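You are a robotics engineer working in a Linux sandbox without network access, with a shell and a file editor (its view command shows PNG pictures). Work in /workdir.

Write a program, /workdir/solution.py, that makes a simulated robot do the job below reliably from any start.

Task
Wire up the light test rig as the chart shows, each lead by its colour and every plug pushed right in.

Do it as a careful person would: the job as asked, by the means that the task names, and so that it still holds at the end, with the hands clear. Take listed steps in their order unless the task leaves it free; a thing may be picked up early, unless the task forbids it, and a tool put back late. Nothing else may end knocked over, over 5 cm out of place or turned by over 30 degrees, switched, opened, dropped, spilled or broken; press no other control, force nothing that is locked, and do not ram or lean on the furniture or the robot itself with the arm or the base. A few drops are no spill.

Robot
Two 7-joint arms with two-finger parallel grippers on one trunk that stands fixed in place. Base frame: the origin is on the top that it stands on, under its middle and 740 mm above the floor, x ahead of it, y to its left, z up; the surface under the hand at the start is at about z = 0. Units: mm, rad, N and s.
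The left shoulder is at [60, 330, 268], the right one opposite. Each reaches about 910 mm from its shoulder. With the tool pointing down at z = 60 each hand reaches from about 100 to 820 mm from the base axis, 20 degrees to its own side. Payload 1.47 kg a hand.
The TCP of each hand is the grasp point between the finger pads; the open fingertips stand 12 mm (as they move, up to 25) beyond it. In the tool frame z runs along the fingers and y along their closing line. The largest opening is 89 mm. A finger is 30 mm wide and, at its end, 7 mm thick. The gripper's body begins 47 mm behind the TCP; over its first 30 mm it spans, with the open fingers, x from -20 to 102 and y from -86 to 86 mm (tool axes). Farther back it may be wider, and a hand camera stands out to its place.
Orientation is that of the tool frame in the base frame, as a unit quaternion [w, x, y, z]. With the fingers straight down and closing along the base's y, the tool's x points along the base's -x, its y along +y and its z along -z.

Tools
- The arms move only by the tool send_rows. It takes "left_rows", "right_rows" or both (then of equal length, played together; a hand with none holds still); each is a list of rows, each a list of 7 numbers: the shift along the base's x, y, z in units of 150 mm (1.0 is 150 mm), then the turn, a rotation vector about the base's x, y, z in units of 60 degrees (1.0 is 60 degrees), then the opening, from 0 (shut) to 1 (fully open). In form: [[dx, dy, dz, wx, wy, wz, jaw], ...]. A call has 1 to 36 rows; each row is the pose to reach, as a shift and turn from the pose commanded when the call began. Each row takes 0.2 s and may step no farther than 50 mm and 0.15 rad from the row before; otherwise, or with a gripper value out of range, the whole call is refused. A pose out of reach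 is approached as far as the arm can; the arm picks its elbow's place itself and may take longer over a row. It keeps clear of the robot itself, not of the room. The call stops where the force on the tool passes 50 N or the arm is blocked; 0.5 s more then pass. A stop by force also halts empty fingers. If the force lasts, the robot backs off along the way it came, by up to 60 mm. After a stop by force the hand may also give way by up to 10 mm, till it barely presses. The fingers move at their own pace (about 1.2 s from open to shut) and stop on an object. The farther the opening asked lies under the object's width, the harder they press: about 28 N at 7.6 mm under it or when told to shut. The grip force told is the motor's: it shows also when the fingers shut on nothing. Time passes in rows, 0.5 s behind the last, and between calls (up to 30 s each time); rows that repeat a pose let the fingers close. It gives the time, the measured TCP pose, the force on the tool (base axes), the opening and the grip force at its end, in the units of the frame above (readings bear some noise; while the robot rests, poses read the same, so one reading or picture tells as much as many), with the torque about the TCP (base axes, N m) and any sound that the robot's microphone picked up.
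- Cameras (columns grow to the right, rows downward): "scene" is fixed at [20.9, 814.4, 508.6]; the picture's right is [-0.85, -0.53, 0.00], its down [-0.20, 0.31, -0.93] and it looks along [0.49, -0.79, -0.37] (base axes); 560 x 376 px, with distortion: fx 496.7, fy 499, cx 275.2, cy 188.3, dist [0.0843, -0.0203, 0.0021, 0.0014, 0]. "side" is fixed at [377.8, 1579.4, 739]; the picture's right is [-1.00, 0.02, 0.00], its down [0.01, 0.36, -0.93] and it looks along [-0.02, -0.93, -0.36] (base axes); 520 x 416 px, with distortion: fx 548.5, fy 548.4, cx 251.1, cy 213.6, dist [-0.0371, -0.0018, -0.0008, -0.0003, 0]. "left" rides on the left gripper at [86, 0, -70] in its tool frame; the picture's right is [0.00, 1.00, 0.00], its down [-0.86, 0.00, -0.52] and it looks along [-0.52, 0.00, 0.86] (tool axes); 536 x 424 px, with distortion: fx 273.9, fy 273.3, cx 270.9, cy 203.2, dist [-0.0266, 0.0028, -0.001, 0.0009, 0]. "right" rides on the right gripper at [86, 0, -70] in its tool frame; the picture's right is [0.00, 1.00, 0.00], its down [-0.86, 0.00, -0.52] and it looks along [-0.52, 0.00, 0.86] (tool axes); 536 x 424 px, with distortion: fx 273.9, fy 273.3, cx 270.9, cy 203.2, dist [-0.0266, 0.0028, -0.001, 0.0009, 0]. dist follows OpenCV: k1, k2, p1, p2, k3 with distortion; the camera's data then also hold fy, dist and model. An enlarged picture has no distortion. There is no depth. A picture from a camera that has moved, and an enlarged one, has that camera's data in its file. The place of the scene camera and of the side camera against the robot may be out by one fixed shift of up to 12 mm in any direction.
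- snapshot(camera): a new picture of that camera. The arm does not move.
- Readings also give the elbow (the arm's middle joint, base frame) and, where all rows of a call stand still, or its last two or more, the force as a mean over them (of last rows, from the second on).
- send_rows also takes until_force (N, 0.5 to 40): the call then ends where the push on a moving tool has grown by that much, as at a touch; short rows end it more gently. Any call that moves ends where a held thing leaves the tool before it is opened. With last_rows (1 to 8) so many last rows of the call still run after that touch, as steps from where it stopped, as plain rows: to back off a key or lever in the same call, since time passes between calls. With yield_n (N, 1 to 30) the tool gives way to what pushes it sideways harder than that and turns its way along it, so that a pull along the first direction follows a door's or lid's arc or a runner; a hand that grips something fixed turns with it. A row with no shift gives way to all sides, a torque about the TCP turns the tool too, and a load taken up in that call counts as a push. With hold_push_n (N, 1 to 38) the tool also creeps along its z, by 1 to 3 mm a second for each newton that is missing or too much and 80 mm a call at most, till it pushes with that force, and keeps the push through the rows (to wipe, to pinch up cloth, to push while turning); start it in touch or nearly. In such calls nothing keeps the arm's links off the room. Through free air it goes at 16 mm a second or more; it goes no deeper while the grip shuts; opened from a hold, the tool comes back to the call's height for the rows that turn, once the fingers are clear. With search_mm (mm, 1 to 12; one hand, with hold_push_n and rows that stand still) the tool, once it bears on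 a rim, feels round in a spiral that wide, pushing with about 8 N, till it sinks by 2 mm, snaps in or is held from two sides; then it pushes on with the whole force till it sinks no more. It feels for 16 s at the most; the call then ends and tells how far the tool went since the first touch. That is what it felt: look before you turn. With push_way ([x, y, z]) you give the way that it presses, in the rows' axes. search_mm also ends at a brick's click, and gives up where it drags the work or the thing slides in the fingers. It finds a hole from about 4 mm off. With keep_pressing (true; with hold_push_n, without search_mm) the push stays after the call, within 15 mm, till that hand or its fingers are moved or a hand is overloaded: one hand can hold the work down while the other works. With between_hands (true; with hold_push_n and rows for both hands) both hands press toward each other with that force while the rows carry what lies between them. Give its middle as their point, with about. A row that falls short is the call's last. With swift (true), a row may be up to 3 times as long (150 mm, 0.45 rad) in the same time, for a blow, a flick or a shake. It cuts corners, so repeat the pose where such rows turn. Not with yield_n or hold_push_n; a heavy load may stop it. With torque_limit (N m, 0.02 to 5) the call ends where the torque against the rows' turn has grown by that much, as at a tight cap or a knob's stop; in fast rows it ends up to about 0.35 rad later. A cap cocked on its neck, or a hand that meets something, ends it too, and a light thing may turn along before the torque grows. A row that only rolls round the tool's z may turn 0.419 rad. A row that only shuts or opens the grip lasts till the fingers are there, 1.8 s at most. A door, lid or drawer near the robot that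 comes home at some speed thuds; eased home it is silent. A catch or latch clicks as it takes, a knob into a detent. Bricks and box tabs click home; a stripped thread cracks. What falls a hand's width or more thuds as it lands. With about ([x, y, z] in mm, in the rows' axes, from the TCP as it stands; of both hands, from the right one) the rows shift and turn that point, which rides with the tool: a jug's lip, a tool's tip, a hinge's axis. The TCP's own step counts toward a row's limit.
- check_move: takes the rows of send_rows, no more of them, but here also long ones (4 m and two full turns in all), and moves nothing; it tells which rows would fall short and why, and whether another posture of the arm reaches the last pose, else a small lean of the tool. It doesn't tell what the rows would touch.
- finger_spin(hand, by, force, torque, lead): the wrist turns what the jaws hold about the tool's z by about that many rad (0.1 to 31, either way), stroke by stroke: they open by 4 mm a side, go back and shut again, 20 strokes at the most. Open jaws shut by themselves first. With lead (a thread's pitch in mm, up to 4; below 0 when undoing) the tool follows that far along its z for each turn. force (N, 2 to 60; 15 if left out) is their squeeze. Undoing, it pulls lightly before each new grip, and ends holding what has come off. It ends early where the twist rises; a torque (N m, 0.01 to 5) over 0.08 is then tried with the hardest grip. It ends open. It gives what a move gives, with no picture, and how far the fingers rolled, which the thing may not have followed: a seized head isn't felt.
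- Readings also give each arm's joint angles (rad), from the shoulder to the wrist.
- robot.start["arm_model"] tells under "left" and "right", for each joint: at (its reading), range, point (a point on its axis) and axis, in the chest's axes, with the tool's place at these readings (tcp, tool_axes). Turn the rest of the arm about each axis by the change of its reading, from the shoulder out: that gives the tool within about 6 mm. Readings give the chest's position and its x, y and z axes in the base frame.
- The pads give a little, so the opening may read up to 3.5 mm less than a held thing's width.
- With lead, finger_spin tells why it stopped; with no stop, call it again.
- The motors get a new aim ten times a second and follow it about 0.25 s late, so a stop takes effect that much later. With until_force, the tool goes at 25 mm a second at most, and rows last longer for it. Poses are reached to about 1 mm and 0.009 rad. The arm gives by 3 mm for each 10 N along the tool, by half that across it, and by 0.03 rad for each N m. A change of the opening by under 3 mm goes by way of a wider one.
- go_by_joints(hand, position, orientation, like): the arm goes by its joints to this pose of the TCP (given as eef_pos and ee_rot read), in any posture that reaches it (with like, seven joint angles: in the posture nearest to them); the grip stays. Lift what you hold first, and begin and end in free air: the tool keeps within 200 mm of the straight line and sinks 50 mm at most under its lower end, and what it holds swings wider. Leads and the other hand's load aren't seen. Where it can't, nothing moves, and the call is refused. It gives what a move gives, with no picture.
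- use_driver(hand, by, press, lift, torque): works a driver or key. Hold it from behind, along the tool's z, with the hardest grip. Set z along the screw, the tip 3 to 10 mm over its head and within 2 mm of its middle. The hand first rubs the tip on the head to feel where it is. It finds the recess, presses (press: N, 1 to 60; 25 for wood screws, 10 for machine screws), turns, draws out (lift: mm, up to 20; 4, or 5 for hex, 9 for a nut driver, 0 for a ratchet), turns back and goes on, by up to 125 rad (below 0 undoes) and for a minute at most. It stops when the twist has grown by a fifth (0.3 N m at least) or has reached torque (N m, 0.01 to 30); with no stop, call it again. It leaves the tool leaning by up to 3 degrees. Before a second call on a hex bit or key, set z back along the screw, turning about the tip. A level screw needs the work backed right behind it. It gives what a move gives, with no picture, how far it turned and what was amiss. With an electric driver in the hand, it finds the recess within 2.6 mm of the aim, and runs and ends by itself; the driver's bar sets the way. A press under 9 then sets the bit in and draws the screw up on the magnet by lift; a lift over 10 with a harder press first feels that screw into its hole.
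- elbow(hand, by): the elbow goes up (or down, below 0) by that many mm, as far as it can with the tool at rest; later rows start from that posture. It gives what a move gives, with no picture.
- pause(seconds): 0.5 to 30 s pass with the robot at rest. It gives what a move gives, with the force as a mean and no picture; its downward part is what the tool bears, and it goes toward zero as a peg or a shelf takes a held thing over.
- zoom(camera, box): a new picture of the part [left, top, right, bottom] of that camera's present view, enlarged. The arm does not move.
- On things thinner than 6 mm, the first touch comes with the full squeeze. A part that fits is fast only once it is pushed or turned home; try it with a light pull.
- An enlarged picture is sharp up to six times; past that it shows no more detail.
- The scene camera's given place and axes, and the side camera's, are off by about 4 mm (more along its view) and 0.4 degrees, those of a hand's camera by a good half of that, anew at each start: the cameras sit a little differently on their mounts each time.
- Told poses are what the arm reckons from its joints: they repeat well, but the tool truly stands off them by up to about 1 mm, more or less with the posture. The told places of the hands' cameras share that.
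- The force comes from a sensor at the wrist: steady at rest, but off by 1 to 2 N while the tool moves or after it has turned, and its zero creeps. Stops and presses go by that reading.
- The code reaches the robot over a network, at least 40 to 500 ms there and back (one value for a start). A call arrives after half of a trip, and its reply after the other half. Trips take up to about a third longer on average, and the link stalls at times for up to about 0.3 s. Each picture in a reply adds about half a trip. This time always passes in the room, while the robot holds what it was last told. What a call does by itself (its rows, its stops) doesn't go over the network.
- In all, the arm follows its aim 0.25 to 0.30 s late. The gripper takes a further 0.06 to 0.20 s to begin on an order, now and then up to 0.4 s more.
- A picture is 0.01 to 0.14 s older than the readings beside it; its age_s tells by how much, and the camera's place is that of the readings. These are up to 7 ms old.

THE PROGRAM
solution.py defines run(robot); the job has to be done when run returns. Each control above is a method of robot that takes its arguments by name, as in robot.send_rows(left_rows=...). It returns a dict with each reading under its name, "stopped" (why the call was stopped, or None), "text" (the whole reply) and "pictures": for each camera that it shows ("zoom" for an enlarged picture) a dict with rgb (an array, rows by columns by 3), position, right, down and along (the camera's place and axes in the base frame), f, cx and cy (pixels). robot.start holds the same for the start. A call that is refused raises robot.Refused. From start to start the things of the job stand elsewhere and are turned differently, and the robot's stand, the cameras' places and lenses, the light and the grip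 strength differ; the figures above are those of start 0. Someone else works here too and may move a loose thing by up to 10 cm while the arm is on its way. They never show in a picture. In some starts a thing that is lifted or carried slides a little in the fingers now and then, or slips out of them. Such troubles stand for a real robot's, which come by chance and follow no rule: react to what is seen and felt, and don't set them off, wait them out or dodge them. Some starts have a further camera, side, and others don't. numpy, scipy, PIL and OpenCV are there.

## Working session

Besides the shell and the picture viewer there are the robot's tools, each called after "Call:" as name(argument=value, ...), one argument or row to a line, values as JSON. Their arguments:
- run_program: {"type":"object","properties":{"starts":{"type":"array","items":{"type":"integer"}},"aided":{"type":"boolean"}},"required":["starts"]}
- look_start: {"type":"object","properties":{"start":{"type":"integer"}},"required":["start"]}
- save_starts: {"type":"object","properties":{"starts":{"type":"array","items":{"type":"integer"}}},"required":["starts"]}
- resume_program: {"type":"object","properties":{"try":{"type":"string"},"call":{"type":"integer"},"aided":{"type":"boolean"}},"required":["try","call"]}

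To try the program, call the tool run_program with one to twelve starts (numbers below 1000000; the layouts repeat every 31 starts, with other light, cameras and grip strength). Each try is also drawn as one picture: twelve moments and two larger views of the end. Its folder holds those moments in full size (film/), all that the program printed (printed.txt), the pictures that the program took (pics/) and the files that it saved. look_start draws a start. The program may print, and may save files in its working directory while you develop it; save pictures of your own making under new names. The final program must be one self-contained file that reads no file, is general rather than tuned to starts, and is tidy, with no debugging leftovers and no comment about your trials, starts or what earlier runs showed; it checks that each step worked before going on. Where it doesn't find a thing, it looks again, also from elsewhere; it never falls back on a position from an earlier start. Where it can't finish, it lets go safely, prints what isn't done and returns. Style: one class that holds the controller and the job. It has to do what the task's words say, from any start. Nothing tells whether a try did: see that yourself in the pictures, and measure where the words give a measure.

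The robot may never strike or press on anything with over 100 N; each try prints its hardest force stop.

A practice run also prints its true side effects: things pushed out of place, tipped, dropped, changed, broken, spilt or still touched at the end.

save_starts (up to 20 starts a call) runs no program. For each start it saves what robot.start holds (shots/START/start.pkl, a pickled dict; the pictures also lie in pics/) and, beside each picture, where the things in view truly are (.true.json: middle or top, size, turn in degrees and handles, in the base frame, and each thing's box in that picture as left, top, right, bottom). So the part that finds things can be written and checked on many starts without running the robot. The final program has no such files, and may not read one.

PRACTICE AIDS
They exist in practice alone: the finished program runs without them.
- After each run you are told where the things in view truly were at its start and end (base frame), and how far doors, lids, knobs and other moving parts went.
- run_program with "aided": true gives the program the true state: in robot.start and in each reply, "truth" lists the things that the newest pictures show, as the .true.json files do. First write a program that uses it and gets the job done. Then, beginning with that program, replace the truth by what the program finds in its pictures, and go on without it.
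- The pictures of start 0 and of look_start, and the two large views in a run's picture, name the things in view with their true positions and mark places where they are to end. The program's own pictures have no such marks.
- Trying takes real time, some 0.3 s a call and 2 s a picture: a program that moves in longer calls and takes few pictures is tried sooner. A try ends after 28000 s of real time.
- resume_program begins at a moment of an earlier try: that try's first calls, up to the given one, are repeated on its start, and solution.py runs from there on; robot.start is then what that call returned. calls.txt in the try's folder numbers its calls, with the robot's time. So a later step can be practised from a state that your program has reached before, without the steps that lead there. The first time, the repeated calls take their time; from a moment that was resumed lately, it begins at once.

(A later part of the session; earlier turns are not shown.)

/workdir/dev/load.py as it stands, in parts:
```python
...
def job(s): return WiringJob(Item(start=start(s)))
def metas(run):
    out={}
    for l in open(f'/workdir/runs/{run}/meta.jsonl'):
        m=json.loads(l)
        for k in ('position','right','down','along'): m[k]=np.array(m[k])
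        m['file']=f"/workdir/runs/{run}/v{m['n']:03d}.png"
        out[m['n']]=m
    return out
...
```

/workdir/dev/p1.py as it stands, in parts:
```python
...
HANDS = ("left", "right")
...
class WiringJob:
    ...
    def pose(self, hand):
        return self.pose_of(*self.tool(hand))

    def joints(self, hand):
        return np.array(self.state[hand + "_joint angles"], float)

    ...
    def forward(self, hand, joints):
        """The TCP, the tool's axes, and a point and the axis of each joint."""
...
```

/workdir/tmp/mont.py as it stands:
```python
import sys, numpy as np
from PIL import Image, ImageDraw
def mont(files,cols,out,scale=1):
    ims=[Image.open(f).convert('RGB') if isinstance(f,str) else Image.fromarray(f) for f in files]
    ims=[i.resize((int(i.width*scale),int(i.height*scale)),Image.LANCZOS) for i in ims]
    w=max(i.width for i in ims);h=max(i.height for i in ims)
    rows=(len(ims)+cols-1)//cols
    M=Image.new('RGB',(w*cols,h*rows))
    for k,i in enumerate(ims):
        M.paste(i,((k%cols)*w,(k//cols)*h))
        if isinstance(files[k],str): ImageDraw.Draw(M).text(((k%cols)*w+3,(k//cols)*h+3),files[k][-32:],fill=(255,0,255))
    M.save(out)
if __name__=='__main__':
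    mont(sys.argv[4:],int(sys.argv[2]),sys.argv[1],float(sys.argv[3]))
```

View /workdir/runs/010_start5/film.png

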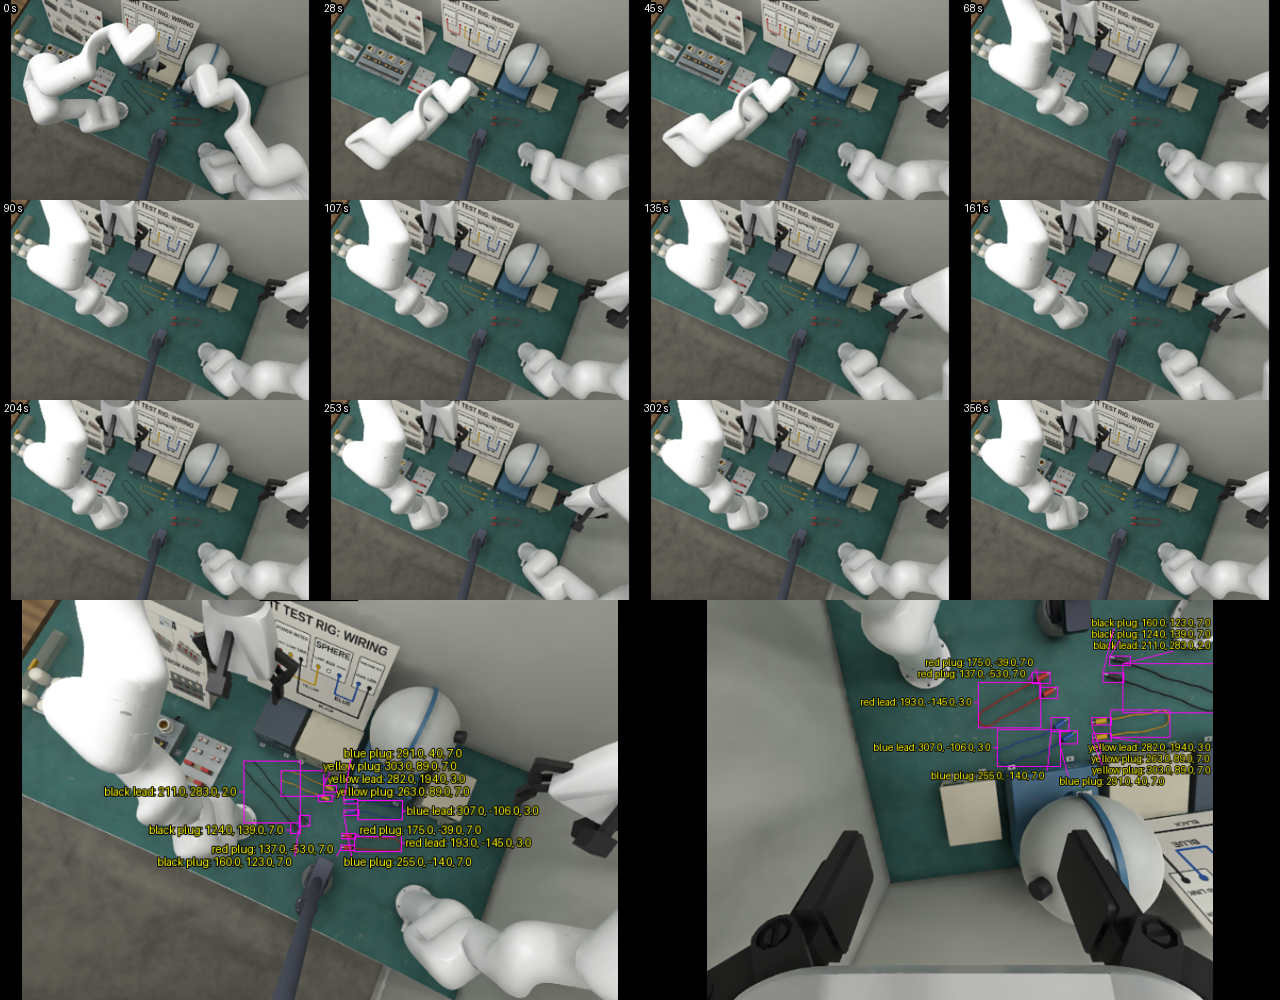

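```bash
cd /workdir && grep -o "hardest press[^']*" runs/010_start5/log.txt | uniq; cat > tmp/t6.py <<'EOF'
exec(open('/workdir/dev/load.py').read())
j=job(0)
print(j.arms['left'].limits)
for h in HANDS:
    tcp,ax,P,A=j.forward(h,np.zeros(7)); print(h,'zero',tcp,ax,P,A,sep='\n')
for run,N in (('010_start0',9),('010_start8',9),('010_start5',20),('010_start1',200)):
    print(run)
    for m in metas(run).values():
        if m['n']>N or 'hold' in m['who'] or 'see_socket' in m['who']: continue
        j.state=m['state']
        for h in (HANDS if m['n']<5 else [m['cam']]):
            P=j.forward(h,j.joints(h))[2]
            print(m['n'],h,m['who'][:14],j.pose(h).round(),j.joints(h),'elbow',P[3].round(),'wrist',P[5].round())
for s in range(16):
    j=job(s); print(s,[(j.joints(h),j.state[h+'_elbow']) for h in HANDS])
EOF
python3 tmp/t6.py
```

```text
hardest press of base, trunk or arm so far: 89 N
hardest press of base, trunk or arm so far: 126 N
[[-3.05 -2.02 -3.05 -0.05 -3.05 -1.66 -3.05]
 [ 3.05  2.06  3.05  3.16  3.05  3.11  3.05]]
left
zero
[ -40.99  330.   1150.32]
[[-1. -0.  0.]
 [ 0. -1. -0.]
 [ 0. -0.  1.]]
[[  60.    329.9   268.  ]
 [  60.    329.9   268.  ]
 [  60.03  329.87  561.06]
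 [ 112.5   329.91  561.01]
 [  34.99  329.91  903.54]
 [  34.99  329.91  903.54]
 [ -41.    329.95 1000.52]]
[[ 0.  0. -1.]
 [ 0.  1.  0.]
 [ 0. -0. -1.]
 [ 0.  1.  0.]
 [-0. -0. -1.]
 [ 0.  1.  0.]
 [-0.  0. -1.]]
right
zero
[ -40.95 -330.14 1150.31]
[[-1.  0. -0.]
 [-0. -1. -0.]
 [-0. -0.  1.]]
[[  60.   -330.1   268.  ]
 [  60.   -330.1   268.  ]
 [  60.   -330.08  561.03]
 [ 112.56 -330.11  561.05]
 [  35.08 -330.1   903.52]
 [  35.08 -330.1   903.52]
 [ -40.92 -330.15 1000.51]]
[[ 0.  0.  1.]
 [ 0.  1.  0.]
 [ 0. -0.  1.]
 [-0.  1.  0.]
 [-0. -0.  1.]
 [-0.  1.  0.]
 [-0. -0.  1.]]
010_start0
4 left snapshot<calib [290. 270. 570.   8. -40.  -0.] [-0.23  0.28  0.39  0.62  0.43  2.9  -2.43] elbow [190. 340. 536.] wrist [407. 337. 812.]
4 right snapshot<calib [ 290. -270.  570.   -8.  -18.   -0.] [ 1.04 -0.1  -0.78  0.93  0.09  2.57 -2.66] elbow [  96. -342.  563.] wrist [ 303. -307.  844.]
010_start8
4 left snapshot<calib [290. 270. 569.   8. -40.   0.] [ 2.44 -0.67 -1.28  0.75  0.13  2.74 -1.61] elbow [223. 402. 506.] wrist [447. 369. 775.]
4 right snapshot<calib [ 289. -270.  570.   -8.  -18.    0.] [ 1.41 -0.17 -1.01  0.94  0.04  2.56 -2.55] elbow [ 100. -359.  562.] wrist [ 306. -315.  843.]
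010_start5
4 left snapshot<calib [289. 270. 570.   8. -40.  -0.] [-0.16  0.28  0.27  0.61  0.45  2.91 -2.47] elbow [190. 337. 536.] wrist [406. 335. 813.]
4 right snapshot<calib [ 289. -270.  570.   -8.  -18.   -0.] [ 0.53 -0.08 -0.36  0.94  0.13  2.57 -2.72] elbow [  92. -333.  564.] wrist [ 301. -303.  845.]
7 right snapshot<calib [ 290. -270.  570.   -8.  -40.   -0.] [ 2.44 -0.66 -1.3   0.74  0.13  2.74 -1.63] elbow [ 222. -400.  508.] wrist [ 445. -368.  777.]
9 left snapshot<find_ [291. 270. 570.   8. -18.   0.] [-0.19 -0.07  0.28  0.93  0.16  2.58 -2.79] elbow [ 93. 321. 564.] wrist [301. 297. 846.]
10 right snapshot<find_ [ 289. -270.  570.   -8.  -18.   -0.] [ 2.18 -0.59 -0.91  0.91 -0.3   2.63 -1.9 ] elbow [ 172. -418.  529.] wrist [ 338. -348.  831.]
12 left snapshot<find_ [251. 161. 230.   0.  12.  -0.] [ 0.22 -1.1   0.48  2.73  0.34  1.28 -2.72] elbow [-180.  359.  442.] wrist [128. 192. 477.]
17 left snapshot<find_ [290. 270. 570.   8. -18.   0.] [ 0.05 -0.07  0.07  0.93  0.15  2.58 -2.77] elbow [ 93. 325. 564.] wrist [301. 299. 845.]
18 right snapshot<find_ [ 290. -270.  570.   -8.  -18.    0.] [ 1.71 -0.28 -1.09  0.94 -0.05  2.56 -2.38] elbow [ 114. -381.  556.] wrist [ 312. -326.  841.]
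20 left snapshot<find_ [251. 162. 230.   0.  12.  -0.] [ 0.25 -1.09  0.46  2.74  0.32  1.26 -2.69] elbow [-176.  367.  445.] wrist [128. 194. 476.]
010_start1
4 left snapshot<calib [290. 270. 570.   8. -40.   0.] [-0.2   0.29  0.34  0.61  0.44  2.91 -2.44] elbow [192. 338. 535.] wrist [408. 336. 812.]
4 right snapshot<calib [ 289. -270.  570.   -8.  -18.   -0.] [ 0.97 -0.1  -0.72  0.94  0.1   2.57 -2.67] elbow [  95. -341.  563.] wrist [ 303. -307.  844.]
7 right snapshot<calib [ 289. -270.  570.   -8.  -40.    0.] [-0.25  0.28  0.41  0.63  0.43  2.9  -2.43] elbow [ 188. -341.  537.] wrist [ 407. -338.  811.]
9 left snapshot<find_ [290. 270. 570.   8. -18.  -0.] [-0.25 -0.07  0.33  0.93  0.17  2.58 -2.8 ] elbow [ 92. 321. 564.] wrist [301. 297. 845.]
10 right snapshot<find_ [ 290. -271.  570.   -8.  -18.   -0.] [-0.32 -0.07  0.39  0.93  0.17  2.59 -2.81] elbow [  93. -320.  564.] wrist [ 302. -297.  845.]
12 left snapshot<find_ [352. 162. 230.   0.  12.  -0.] [ 0.02 -0.72  0.49  2.58  0.27  1.04 -2.82] elbow [-99. 308. 519.] wrist [227. 185. 477.]
15 right snapshot<find_ [ 354. -189.  230.    0.   12.   -0.] [ 0.06 -0.75  0.39  2.62  0.22  1.04 -2.87] elbow [-104. -319.  516.] wrist [ 227. -210.  476.]
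18 left read_chart [334. 161. 400.   0.  45.   0.] [ 0.11 -1.21  0.46  2.56  0.13  1.   -2.72] elbow [-198.  335.  416.] wrist [ 97. 191. 541.]
20 left survey_bench [290. 270. 570.   8. -18.  -0.] [-0.02 -0.07  0.12  0.93  0.16  2.57 -2.78] elbow [ 92. 324. 564.] wrist [300. 299. 846.]
21 right survey_bench [ 290. -271.  570.   -8.  -18.   -0.] [-0.03 -0.06  0.13  0.92  0.16  2.58 -2.78] elbow [  94. -324.  564.] wrist [ 301. -299.  846.]
23 right hover<pick [ 380.  126.  108. -115.    1.   10.] [-1.16 -0.79  1.96  1.8   0.64  1.06 -0.53] elbow [  16. -107.  460.] wrist [277. 108. 365.]
37 right see_gap<secure [421. 100.  83.   1.   6.   0.] [-1.54 -0.54  2.35  1.9   0.41  0.81 -2.52] elbow [  91. -146.  500.] wrist [332.  55. 341.]
41 left survey_bench [290. 270. 570.   8. -18.  -0.] [-0.01 -0.07  0.12  0.93  0.16  2.58 -2.77] elbow [ 93. 324. 564.] wrist [302. 299. 845.]
42 right survey_bench [ 290. -270.  570.   -8.  -18.    0.] [-1.54  0.24  2.07  0.95 -0.01  2.55 -2.44] elbow [ 108. -374.  559.] wrist [ 310. -322.  841.]
44 right hover<pick [379.  67. 108. -20.   6.  -0.] [-1.64 -0.28  2.54  2.07  0.08  0.81 -1.93] elbow [  98. -211.  538.] wrist [305.  18. 370.]
56 right see_gap<secure [421. -61.  84.   0.   6.   0.] [-1.8  -0.09  2.46  2.38 -0.01  0.61 -2.47] elbow [ 107. -272.  556.] wrist [ 334. -109.  343.]
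59 left survey_bench [290. 270. 570.   8. -18.  -0.] [-0.01 -0.07  0.12  0.93  0.16  2.58 -2.77] elbow [ 93. 324. 564.] wrist [302. 299. 845.]
60 right survey_bench [ 290. -270.  570.   -8.  -18.   -0.] [-1.89  0.14  2.22  0.94  0.07  2.56 -2.6 ] elbow [  97. -351.  563.] wrist [ 304. -311.  844.]
62 left hover<pick [ 365. -138.  107.   55.    6.    0.] [ 0.42  0.56  0.73  1.73 -0.51  1.1  -0.83] elbow [217. 221. 496.] wrist [334. -89. 378.]
75 left see_gap<secure [ 421. -179.   83.    0.    6.    0.] [ 0.39  0.78  0.81  1.54 -0.72  1.07 -1.75] elbow [261. 207. 451.] wrist [ 380. -106.  347.]
83 left see_gap<secure [ 421. -180.   83.    0.    6.   -0.] [ 0.39  0.77  0.79  1.55 -0.71  1.06 -1.75] elbow [259. 207. 452.] wrist [ 380. -105.  347.]
86 left survey_bench [291. 270. 570.   8. -18.  -0.] [-0.15 -0.07  0.24  0.93  0.16  2.58 -2.79] elbow [ 93. 322. 564.] wrist [302. 298. 845.]
87 right survey_bench [ 290. -270.  570.   -8.  -18.   -0.] [-1.89  0.14  2.22  0.94  0.07  2.56 -2.6 ] elbow [  97. -351.  563.] wrist [ 304. -311.  844.]
89 left hover<pick [ 330. -113.  107.   55.    6.    0.] [-1.12 -0.6   2.04  1.92  0.5   1.03 -1.48] elbow [ 23. 143. 497.] wrist [257. -87. 372.]
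92 left survey_bench [290. 270. 570.   8. -18.   0.] [-0.1  -0.07  0.2   0.93  0.16  2.58 -2.78] elbow [ 92. 323. 564.] wrist [301. 298. 845.]
93 right survey_bench [ 290. -270.  570.   -8.  -18.   -0.] [-1.89  0.14  2.22  0.94  0.06  2.56 -2.6 ] elbow [  97. -352.  563.] wrist [ 304. -312.  844.]
95 left hover<pick [ 329. -113.  107.   55.    6.    0.] [-1.15 -0.56  2.08  1.92  0.47  1.02 -1.45] elbow [ 29. 148. 502.] wrist [259. -85. 373.]
107 left see_gap<secure [ 422. -290.   82.    0.    6.    0.] [-1.8  -1.14  2.46  0.8   0.53  1.29 -2.25] elbow [155.  61. 354.] wrist [ 346. -233.  342.]
111 left survey_bench [290. 270. 570.   8. -18.  -0.] [-1.5   0.26  2.06  0.94 -0.02  2.56 -2.43] elbow [110. 377. 558.] wrist [311. 324. 841.]
112 right survey_bench [ 290. -270.  570.   -8.  -18.   -0.] [-1.88  0.14  2.22  0.94  0.06  2.56 -2.6 ] elbow [  97. -352.  563.] wrist [ 304. -312.  844.]
114 left hover<pick [ 240. -131.  107.   70.    6.    0.] [-1.44 -0.3   2.63  1.99  0.09  0.97 -0.76] elbow [ 68. 196. 534.] wrist [199. -90. 378.]
126 left see_gap<secure [420. 161.  83.   0.   6.  -0.] [-1.64  0.17  2.07  2.56 -0.35  0.6  -2.42] elbow [104. 358. 561.] wrist [336. 211. 342.]
129 left survey_bench [290. 270. 570.   8. -18.   0.] [-1.71  0.17  2.11  0.93  0.04  2.56 -2.55] elbow [102. 358. 561.] wrist [307. 315. 843.]
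130 right survey_bench [ 290. -270.  570.   -8.  -18.   -0.] [-1.88  0.14  2.21  0.94  0.06  2.56 -2.6 ] elbow [  97. -352.  563.] wrist [ 304. -311.  844.]
132 right pinch_cable<cl [203. -32. 105.  45.   0.  -0.] [-1.42  0.37  2.53  2.67 -0.3   0.8  -2.58] elbow [ 100. -392.  556.] wrist [ 186. -106.  371.]
0 [(array([ 1.06, -0.4 , -0.39,  2.04, -0.15,  1.48, -2.42]), [43.0, 401.0, 557.1]), (array([ 1.1 , -0.56, -0.43,  2.13, -0.23,  1.52, -2.41]), [26.8, -442.2, 541.9])]
1 [(array([ 1.07, -0.46, -0.41,  2.18, -0.18,  1.39, -2.41]), [37.1, 416.0, 551.9]), (array([ 1.06, -0.47, -0.4 ,  2.15, -0.18,  1.43, -2.42]), [34.0, -417.9, 550.9])]
2 [(array([ 1.06, -0.41, -0.38,  1.99, -0.15,  1.53, -2.43]), [42.0, 401.0, 557.0]), (array([ 1.4 , -0.54, -0.84,  2.17, -0.4 ,  1.36, -2.42]), [78.8, -454.9, 536.9])]
3 [(array([ 0.65, -0.25, -0.01,  1.93, -0.  ,  1.47, -2.49]), [42.8, 344.0, 565.1]), (array([ 1.09, -0.54, -0.44,  2.19, -0.22,  1.46, -2.4 ]), [29.1, -438.1, 544.0])]
4 [(array([ 1.07, -0.47, -0.41,  2.13, -0.18,  1.45, -2.42]), [34.7, 419.0, 551.1]), (array([ 1.41, -0.52, -0.85,  2.17, -0.39,  1.35, -2.42]), [80.0, -450.8, 538.8])]
5 [(array([ 0.89, -0.64, -0.31,  2.21, -0.18,  1.54, -2.5 ]), [-12.0, 443.9, 533.1]), (array([ 0.71, -0.3 ,  0.12,  2.15,  0.04,  1.29, -2.33]), [27.0, -350.0, 562.9])]
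6 [(array([ 0.42,  0.1 ,  0.24,  1.52, -0.02,  1.52, -2.48]), [127.0, 285.9, 554.9]), (array([-1.08, -0.23,  0.74,  1.92,  0.16,  1.4 ,  2.76]), [77.9, -288.0, 561.9])]
7 [(array([ 1.09, -0.62, -0.43,  2.15, -0.25,  1.56, -2.4 ]), [19.0, 457.9, 533.9]), (array([ 1.01, -0.38, -0.34,  2.06, -0.13,  1.44, -2.44]), [41.2, -393.0, 557.9])]
8 [(array([ 0.69, -0.24, -0.03,  2.1 , -0.01,  1.28, -2.48]), [47.0, 343.1, 565.0]), (array([ 1.24, -0.86, -0.72,  2.29, -0.52,  1.57, -2.42]), [28.8, -527.0, 489.0])]
9 [(array([ 1.16, -0.69, -0.46,  2.11, -0.29,  1.66, -2.37]), [23.0, 476.1, 524.9]), (array([ 0.66, -0.2 ,  0.01,  1.82,  0.  ,  1.52, -2.47]), [53.9, -334.0, 566.1])]
10 [(array([ 0.65, -0.38, -0.27,  2.14, -0.1 ,  1.38, -2.72]), [19.0, 378.8, 559.0]), (array([ 1.07, -0.43, -0.4 ,  2.12, -0.16,  1.43, -2.42]), [40.1, -409.1, 554.0])]
11 [(array([ 0.85, -0.29, -0.19,  2.08, -0.06,  1.35, -2.46]), [44.8, 363.0, 563.0]), (array([ 1.12, -0.54, -0.43,  2.04, -0.22,  1.6 , -2.4 ]), [32.0, -438.0, 544.3])]
12 [(array([ 1.45, -0.32, -0.87,  2.04, -0.25,  1.32, -2.47]), [92.9, 394.0, 557.0]), (array([ 1.02, -0.46, -0.37,  2.09, -0.16,  1.48, -2.44]), [32.1, -413.0, 553.1])]
13 [(array([ 1.06, -0.41, -0.39,  2.03, -0.15,  1.49, -2.42]), [41.9, 402.1, 555.9]), (array([ 1.24, -0.81, -0.7 ,  2.21, -0.48,  1.6 , -2.44]), [32.9, -514.0, 500.2])]
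14 [(array([ 0.65, -0.62, -0.35,  2.23, -0.2 ,  1.51, -2.77]), [-33.9, 423.2, 535.1]), (array([ 0.63, -0.17,  0.06,  1.92,  0.01,  1.4 , -2.45]), [58.9, -327.1, 565.8])]
15 [(array([ 1.19, -0.53, -0.69,  2.19, -0.33,  1.39, -2.52]), [48.9, 446.7, 542.0]), (array([ 1.06, -0.47, -0.4 ,  2.16, -0.18,  1.43, -2.42]), [32.8, -419.1, 550.9])]
```

```bash
cd /workdir && ls && cat dev/p1.py
```

```text
dev
pics
runs
shots
solution.py
start0
tmp
"""Wire up the light test rig as its chart shows.

The hands look down on the bench to find the row of instruments, read the chart and locate the
sockets. Each plug is then pinched by its barrel, lined up by the hand's camera and pushed in
until it snaps and sits flush. A plug that cannot be pinched where it lies is first laid in the clear.

A pose is [x, y, z, yaw, tilt, roll] (mm, degrees) of the grip point between the fingertips. Yaw is
where a held plug points, tilt swings the fingers toward its pin, roll turns the hand about its axis.
"""
import itertools
from types import SimpleNamespace as Item

import cv2
import numpy as np
from scipy import ndimage, signal
from scipy.sparse.csgraph import dijkstra
from scipy.spatial import cKDTree
from scipy.spatial.transform import Rotation

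HANDS = ("left", "right")
AHEAD, LEFT, UP = np.eye(3)
DOWN = np.diag([-1.0, 1.0, -1.0])
PARK = {"left": np.array([290.0, 270, 570, 8, -18, 0]), "right": np.array([290.0, -270, 570, -8, -18, 0])}

# The gripper and how it holds a plug; the edges are those of an open fingertip, in the tool frame.
FULL_OPEN, PINCH_OPEN = 88.8, 25.0
GRIP_DEPTH, TIP_BEYOND_GRIP, BARREL_BEYOND_GRIP = 19.5, 5.5, 7.0
TILT, HOVER, PUSH_FORCE = 6.0, 100.0, 18.0
ROLLS = (0, 5, -5, 10, -10, 15, -15)
FINGERTIP_EDGES = (((11.3, 44.7, 11.6), (-11.0, 44.7, 11.6)), ((15.3, 45.9, 10.3), (15.3, 50.5, 10.3)),
                   ((-14.4, 44.7, 7.0), (-14.4, 44.7, -20.0)), ((16.5, 51.1, 7.0), (16.5, 51.1, -2.0)))

# The rig and its plugs; depths count from the instruments' fronts.
BOX_HEIGHT = 104.0
SPHERE_SOCKET, SPHERE_DEPTH, SPHERE_HEIGHT, SPHERE_RADIUS = 6, 143.0, 255.0, 130.0
CHART_DEPTH, CHART_LEAN = 140.0, 20.0
DOTS_DEPTH, DOTS_HEIGHT, DOTS_FROM_FIRST_SOCKET, DOT_RADIUS = 203.0, 283.0, 93.0, 7.5
WALL_BEYOND_LAST_SOCKET, TRAY_BEYOND_FIRST_SOCKET = 240.0, 62.0
SOCKETS, SOCKET_HEIGHT, RING_RADII = 10, 40.5, (6.2, 9.0)
BARREL_RADIUS, BARREL_HALF = 6.9, 14.0
PIN_LENGTH = {"red": 9.5, "yellow": 9.5, "blue": 14.0, "black": 14.0}

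# Colours as (log red/green, log blue/green).
COLOURS = tuple(PIN_LENGTH)
TINTS = {"bench": (-0.45, -0.06), "red": (1.0, -0.07), "yellow": (0.22, -1.15), "blue": (-0.48, 0.55),
         "black": (-0.03, 0.0)}
THIN_TINTS = {"red": (0.45, -0.07), "yellow": (0.05, -0.6)}


class WiringJob:
    """The arms' controller, the vision and the job itself."""

    class Setback(Exception):
        """A step did not work out; the job looks again and carries on from what it sees."""

    def __init__(self, robot):
        self.robot = robot
        self.state = robot.start
        self.aim = {hand: self.tool(hand) for hand in HANDS}
        self.opening = {hand: FULL_OPEN for hand in HANDS}
        self.arms = {hand: self.arm_model(robot.start, hand) for hand in HANDS}
        self.face = None
        self.sockets, self.wiring, self.attempts = [], [], []
        self.lens_shift = {hand: np.zeros(3) for hand in HANDS}
        self.cameras = {}

    # ------------------------------------------------------------------ poses and kinematics

    @staticmethod
    def heading(yaw):
        return np.array([np.cos(np.radians(yaw)), np.sin(np.radians(yaw)), 0.0])

    @staticmethod
    def wrap(angle):
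        return (angle + 180.0) % 360.0 - 180.0

    @staticmethod
    def shifted(pose, shift):
        return np.r_[pose[:3] + shift, pose[3:]]

    def drawn_back(self, pose, distance):
        return self.shifted(pose, -distance * self.frame(pose)[1][:, 2])

    @staticmethod
    def frame(pose):
        """The TCP and the tool's axes at a pose."""
        axes = Rotation.from_euler("ZXY", [pose[3], pose[5], -pose[4]], degrees=True).as_matrix() @ DOWN
        return pose[:3] - GRIP_DEPTH * axes[:, 2], axes

    @staticmethod
    def pose_of(tcp, axes):
        yaw, roll, pitch = Rotation.from_matrix(axes @ DOWN).as_euler("ZXY", degrees=True)
        return np.r_[tcp + GRIP_DEPTH * axes[:, 2], yaw, -pitch, roll]

    def tool(self, hand):
        """The measured TCP and tool axes."""
        axes = Rotation.from_quat(np.roll(self.state[hand + "_ee_rot"], -1)).as_matrix()
        return np.array(self.state[hand + "_eef_pos"], float), axes

    def pose(self, hand):
        return self.pose_of(*self.tool(hand))

    def joints(self, hand):
        return np.array(self.state[hand + "_joint angles"], float)

    @staticmethod
    def arm_model(start, hand):
        model, chest = start["arm_model"][hand], np.array(start["chest position"])
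        axis = np.array(model["axis"], float)
        return Item(at=np.array(model["at"]), limits=np.array(model["range"]).T,
                    point=np.array(model["point"]) + chest, axis=axis / np.linalg.norm(axis, axis=1)[:, None],
                    tcp=np.array(model["tcp"]) + chest, tool_axes=np.array(model["tool_axes"]).T)

    def forward(self, hand, joints):
        """The TCP, the tool's axes, and a point and the axis of each joint."""
        arm = self.arms[hand]
        turn, shift = np.eye(3), np.zeros(3)
        points, axes = np.empty((7, 3)), np.empty((7, 3))
        for k, spin in enumerate(arm.axis * (joints - arm.at)[:, None]):
            points[k], axes[k] = turn @ arm.point[k] + shift, turn @ arm.axis[k]
            turn = turn @ cv2.Rodrigues(spin)[0]
            shift = points[k] - turn @ arm.point[k]
        return turn @ arm.tcp + shift, turn @ arm.tool_axes, points, axes

    def inverse(self, hand, joints, pose):
        """The joints that reach a nearby pose with the least motion, as the arm does; None if none do."""
        goal, goal_axes = self.frame(pose)
        low, high = self.arms[hand].limits
        for _ in range(8):
            tcp, tool_axes, points, axes = self.forward(hand, joints)
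            error = np.r_[(goal - tcp) / 1000, cv2.Rodrigues(goal_axes @ tool_axes.T)[0].ravel()]
            if np.abs(error).max() < 1e-3:
                return joints
            jacobian = np.vstack([np.cross(axes, tcp - points).T / 1000, axes.T])
            step = jacobian.T @ np.linalg.solve(jacobian @ jacobian.T + 1e-4 * np.eye(6), error)
            joints = np.clip(joints + step, low, high)
        return None

    # ------------------------------------------------------------------ keeping clear of the room

    @staticmethod
    def hand_balls(tcp, axes, opening):
        """Balls (x, y, z, radius) that cover the hand above its fingertips."""
        half = [(x, opening / 2 + 9.5, z, 3) for x in (-12.5, 12.5) for z in (11, -15)]
        half += [(0, 43 + 0.43 * opening, -42 - 0.2 * opening, 10), (-18, 38, -59, 13), (18, 38, -59, 13),
                 (0, 18, -84, 36), (0, 12, -125, 38), (0, 0, -175, 42), (0, 42, -162, 12),
                 (-52, 15, -86, 5), (-52, 15, -114, 5), (93, 0, -82, 22), (0, 0, -240, 54)]
        balls = np.vstack([half, np.multiply(half, [1, -1, 1, 1])])
        return np.c_[tcp + balls[:, :3] @ axes.T, balls[:, 3]]

    def balls(self, hand, joints, opening):
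        """Balls in the base frame that cover the hand and the wrist, and those that cover the arm."""
        tcp, tool_axes, points, axes = self.forward(hand, joints)
        near = np.vstack([self.hand_balls(tcp, tool_axes, opening), np.r_[points[5], 75]])
        elbow, forearm = points[3], points[3] - 75 * axes[3]
        centres = [points[2], elbow, forearm, (2 * forearm + points[5]) / 3, (elbow + 2 * points[5]) / 3]
        return near, np.c_[centres, np.full(len(centres), 62.0)]

    def depth(self, points):
        """How far points lie behind the instruments' front faces."""
        return (points - self.face.point) @ self.face.inward

    def room_gap(self, balls):
        """The least gap between the balls and the mast, the instruments, the chart and the wall."""
        centres, (x, y, z, radius) = balls[:, :3], balls.T

        def outside(*sides):
            return np.linalg.norm(np.maximum(sides, 0), axis=0) + np.minimum(np.max(sides, axis=0), 0)

        gaps = [outside(np.hypot(x, y) - 54, z - 65), outside(abs(x) - 82, abs(y) - 26, z - 130),
                outside(x - 35 + 0.2 * z, abs(y) - 25)]
        if self.face is not None:
            depth, beside = self.depth(centres), np.zeros(len(balls))
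            if self.sockets:
                beside = (centres - self.sockets[SPHERE_SOCKET].point) @ self.face.along
                gaps.append((centres - self.sockets[-1].point) @ self.face.along + WALL_BEYOND_LAST_SOCKET)
            gaps += [outside(-depth, z - BOX_HEIGHT), CHART_DEPTH - depth,
                     np.linalg.norm([depth - SPHERE_DEPTH, beside, z - SPHERE_HEIGHT], axis=0) - SPHERE_RADIUS]
        return np.min(np.min(gaps, axis=0) - radius)

    def fits(self, pose, opening):
        """Whether there is room for a hand at this pose."""
        return self.room_gap(self.hand_balls(*self.frame(pose), opening)) > 3

    def gap(self, hand, joints, opening, other):
        """The least gap between this arm and the room, the arms' columns and the other arm's balls."""
        near, arm = self.balls(hand, joints, opening)
        both = np.vstack([near, arm])
        columns = np.array([self.arms[h].point[0][:2] for h in HANDS])
        to_columns = np.linalg.norm(near[:, None, :2] - columns, axis=2).min(axis=1)
        to_columns = np.hypot(to_columns, np.maximum(near[:, 2] - 280, 0)) - 62 - near[:, 3]
        to_other = np.linalg.norm(both[:, None, :3] - other[:, :3], axis=2) - both[:, 3:] - other[:, 3]
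        return min(self.room_gap(both), to_columns.min(), to_other.min())

    def other_balls(self, hand):
        other = HANDS[1 - HANDS.index(hand)]
        return np.vstack(self.balls(other, self.joints(other), self.opening[other]))

    @staticmethod
    def steps(start, waypoints, pace=44.0):
        """Poses one row apart along straight legs; the steps shorten near the table."""
        poses = [np.asarray(start, float)]
        for goal in waypoints:
            begin, leg = poses[-1], goal - poses[-1]
            shares = np.linspace(0, 1, 41)
            stride = np.minimum(pace, 12 + 0.35 * np.maximum(begin[2] + shares[1:] * leg[2], 0))
            rate = np.maximum(np.linalg.norm(leg[:3]) / stride, (np.linalg.norm(leg[3:]) + 0.4 * abs(leg[4])) / 8.0)
            rows = np.r_[0, np.cumsum(rate + 1e-6) / 40]
            marks = np.linspace(0, rows[-1], int(np.ceil(rows[-1])) + 1)[1:]
            poses += [begin + share * leg for share in np.interp(marks, rows, shares)]
        return poses[1:]

    def rehearse(self, hand, start, joints, waypoints, opening):
        """Play a path through the arm's model. Gives its cost and end, or None if it is not safe."""
        other, (low, high) = self.other_balls(hand), self.arms[hand].limits
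        gaps, cost = [self.gap(hand, joints, opening, other)], 0.0
        least_room = min(0.06, np.minimum(joints - low, high - joints).min() - 0.01)
        for pose in self.steps(start, waypoints):
            reached = self.inverse(hand, joints, pose)
            if reached is None:
                return None
            room, swing = np.minimum(reached - low, high - reached).min(), np.abs(reached - joints).max()
            gaps.append(self.gap(hand, reached, opening, other))
            if room < least_room or swing > 0.7 or gaps[-1] < min(3.0, gaps[0] - 1):
                return None
            cost += 1 + 10 * max(swing - 0.25, 0) + 10 * max(0.2 - room, 0) + 0.2 * max(20 - gaps[-1], 0)
            joints = reached
        if min(gaps) < min(12.0, gaps[0] - 2, gaps[-1] - 2):
            return None
        return Item(waypoints=list(waypoints), end=waypoints[-1], joints=joints, cost=cost)

    def route(self, hand, goals, opening, after=None, lead_in=(), allowed=None, direct=False):
        """The cheapest safe path through lead_in and on through goals, turning either way round between
        the two. It begins where the hand is, or where the route `after` ends. None if there is none."""
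        start, joints = (self.pose(hand), self.joints(hand)) if after is None else (after.end, after.joints)
        if not all(self.fits(goal, opening) for goal in goals):
            return None
        begin = lead_in[-1] if len(lead_in) else start
        turn = self.wrap(goals[0][3] - begin[3])
        turns = [turn, turn - np.copysign(360, turn)]
        height = max((begin[2] + goals[0][2]) / 2, 150)
        middle = (begin[:2] + goals[0][:2]) / 2
        outward = middle - self.arms[hand].point[0][:2]
        detours = [None, middle + 90 * outward / np.linalg.norm(outward), middle - [70, 0], np.array([260.0, 0.0])]
        for detour, turn in [(None, turn)] if direct else itertools.product(detours, turns):
            ahead = [goal + np.eye(6)[3] * (begin[3] + turn - goals[0][3]) for goal in goals]
            via = [] if detour is None else [np.r_[detour, height, begin[3] + turn / 2, 0, 0]]
            waypoints = [*lead_in, *via, *ahead]
            if allowed is None or all(allowed(pose) for pose in self.steps(start, waypoints)):
                path = self.rehearse(hand, start, joints, waypoints, opening)
                if path is not None:
                    return path
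        return None

    # ------------------------------------------------------------------ moving

    def rows_to(self, hand, poses):
        tcp, axes = self.aim[hand]
        return [np.r_[(goal - tcp) / 150, Rotation.from_matrix(goal_axes @ axes.T).as_rotvec(degrees=True) / 60,
                      self.opening[hand] / FULL_OPEN].tolist() for goal, goal_axes in map(self.frame, poses)]

    def send(self, hand, poses, **options):
        """Play poses as rows and keep track of the commanded pose. Gives why it stopped, or None."""
        for first in range(0, len(poses), 36):
            part = poses[first:first + 36]
            self.state = self.robot.send_rows(**{hand + "_rows": self.rows_to(hand, part)}, **options)
            self.aim[hand] = self.frame(part[-1])
            short = np.linalg.norm(self.tool(hand)[0] - self.aim[hand][0]) > 8
            if self.state["stopped"] or short or "hold_push_n" in options:
                self.aim[hand] = self.tool(hand)
                return self.state["stopped"] or ("the arm fell short" if short else None)
        return None

    def move(self, hand, waypoints, pace=44.0, **options):
        """Go through the waypoints; their yaw may count from any full turn."""
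        start = self.pose_of(*self.aim[hand])
        start[3] += 360 * round((self.pose(hand)[3] - start[3]) / 360)
        return self.send(hand, self.steps(start, waypoints, pace), **options)

    def nudge(self, hand, pose, pace=20.0, **options):
        """A short straight move."""
        yaw = self.pose(hand)[3]
        return self.move(hand, [np.r_[pose[:3], yaw + self.wrap(pose[3] - yaw), pose[4:]]], pace, **options)

    def follow(self, hand, path, pace=44.0):
        if path is None:
            raise self.Setback(f"no safe way for the {hand} arm")
        stop = self.move(hand, path.waypoints, pace)
        if stop:
            raise self.Setback(stop)

    def go(self, hand, pose):
        self.follow(hand, self.route(hand, [pose], self.opening[hand]))

    def set_opening(self, hand, opening):
        self.opening[hand] = opening
        self.send(hand, [self.pose_of(*self.aim[hand])])

    def raise_elbow(self, hand):
        """Swing the elbow up over the line from shoulder to wrist if it has drifted to one side."""
        points = self.forward(hand, self.joints(hand))[2]
        sideways = np.cross(points[5] - points[0], UP)
        if abs((points[3] - points[0]) @ sideways) > 45 * np.linalg.norm(sideways):
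            self.state = self.robot.elbow(hand=hand, by=150)
```

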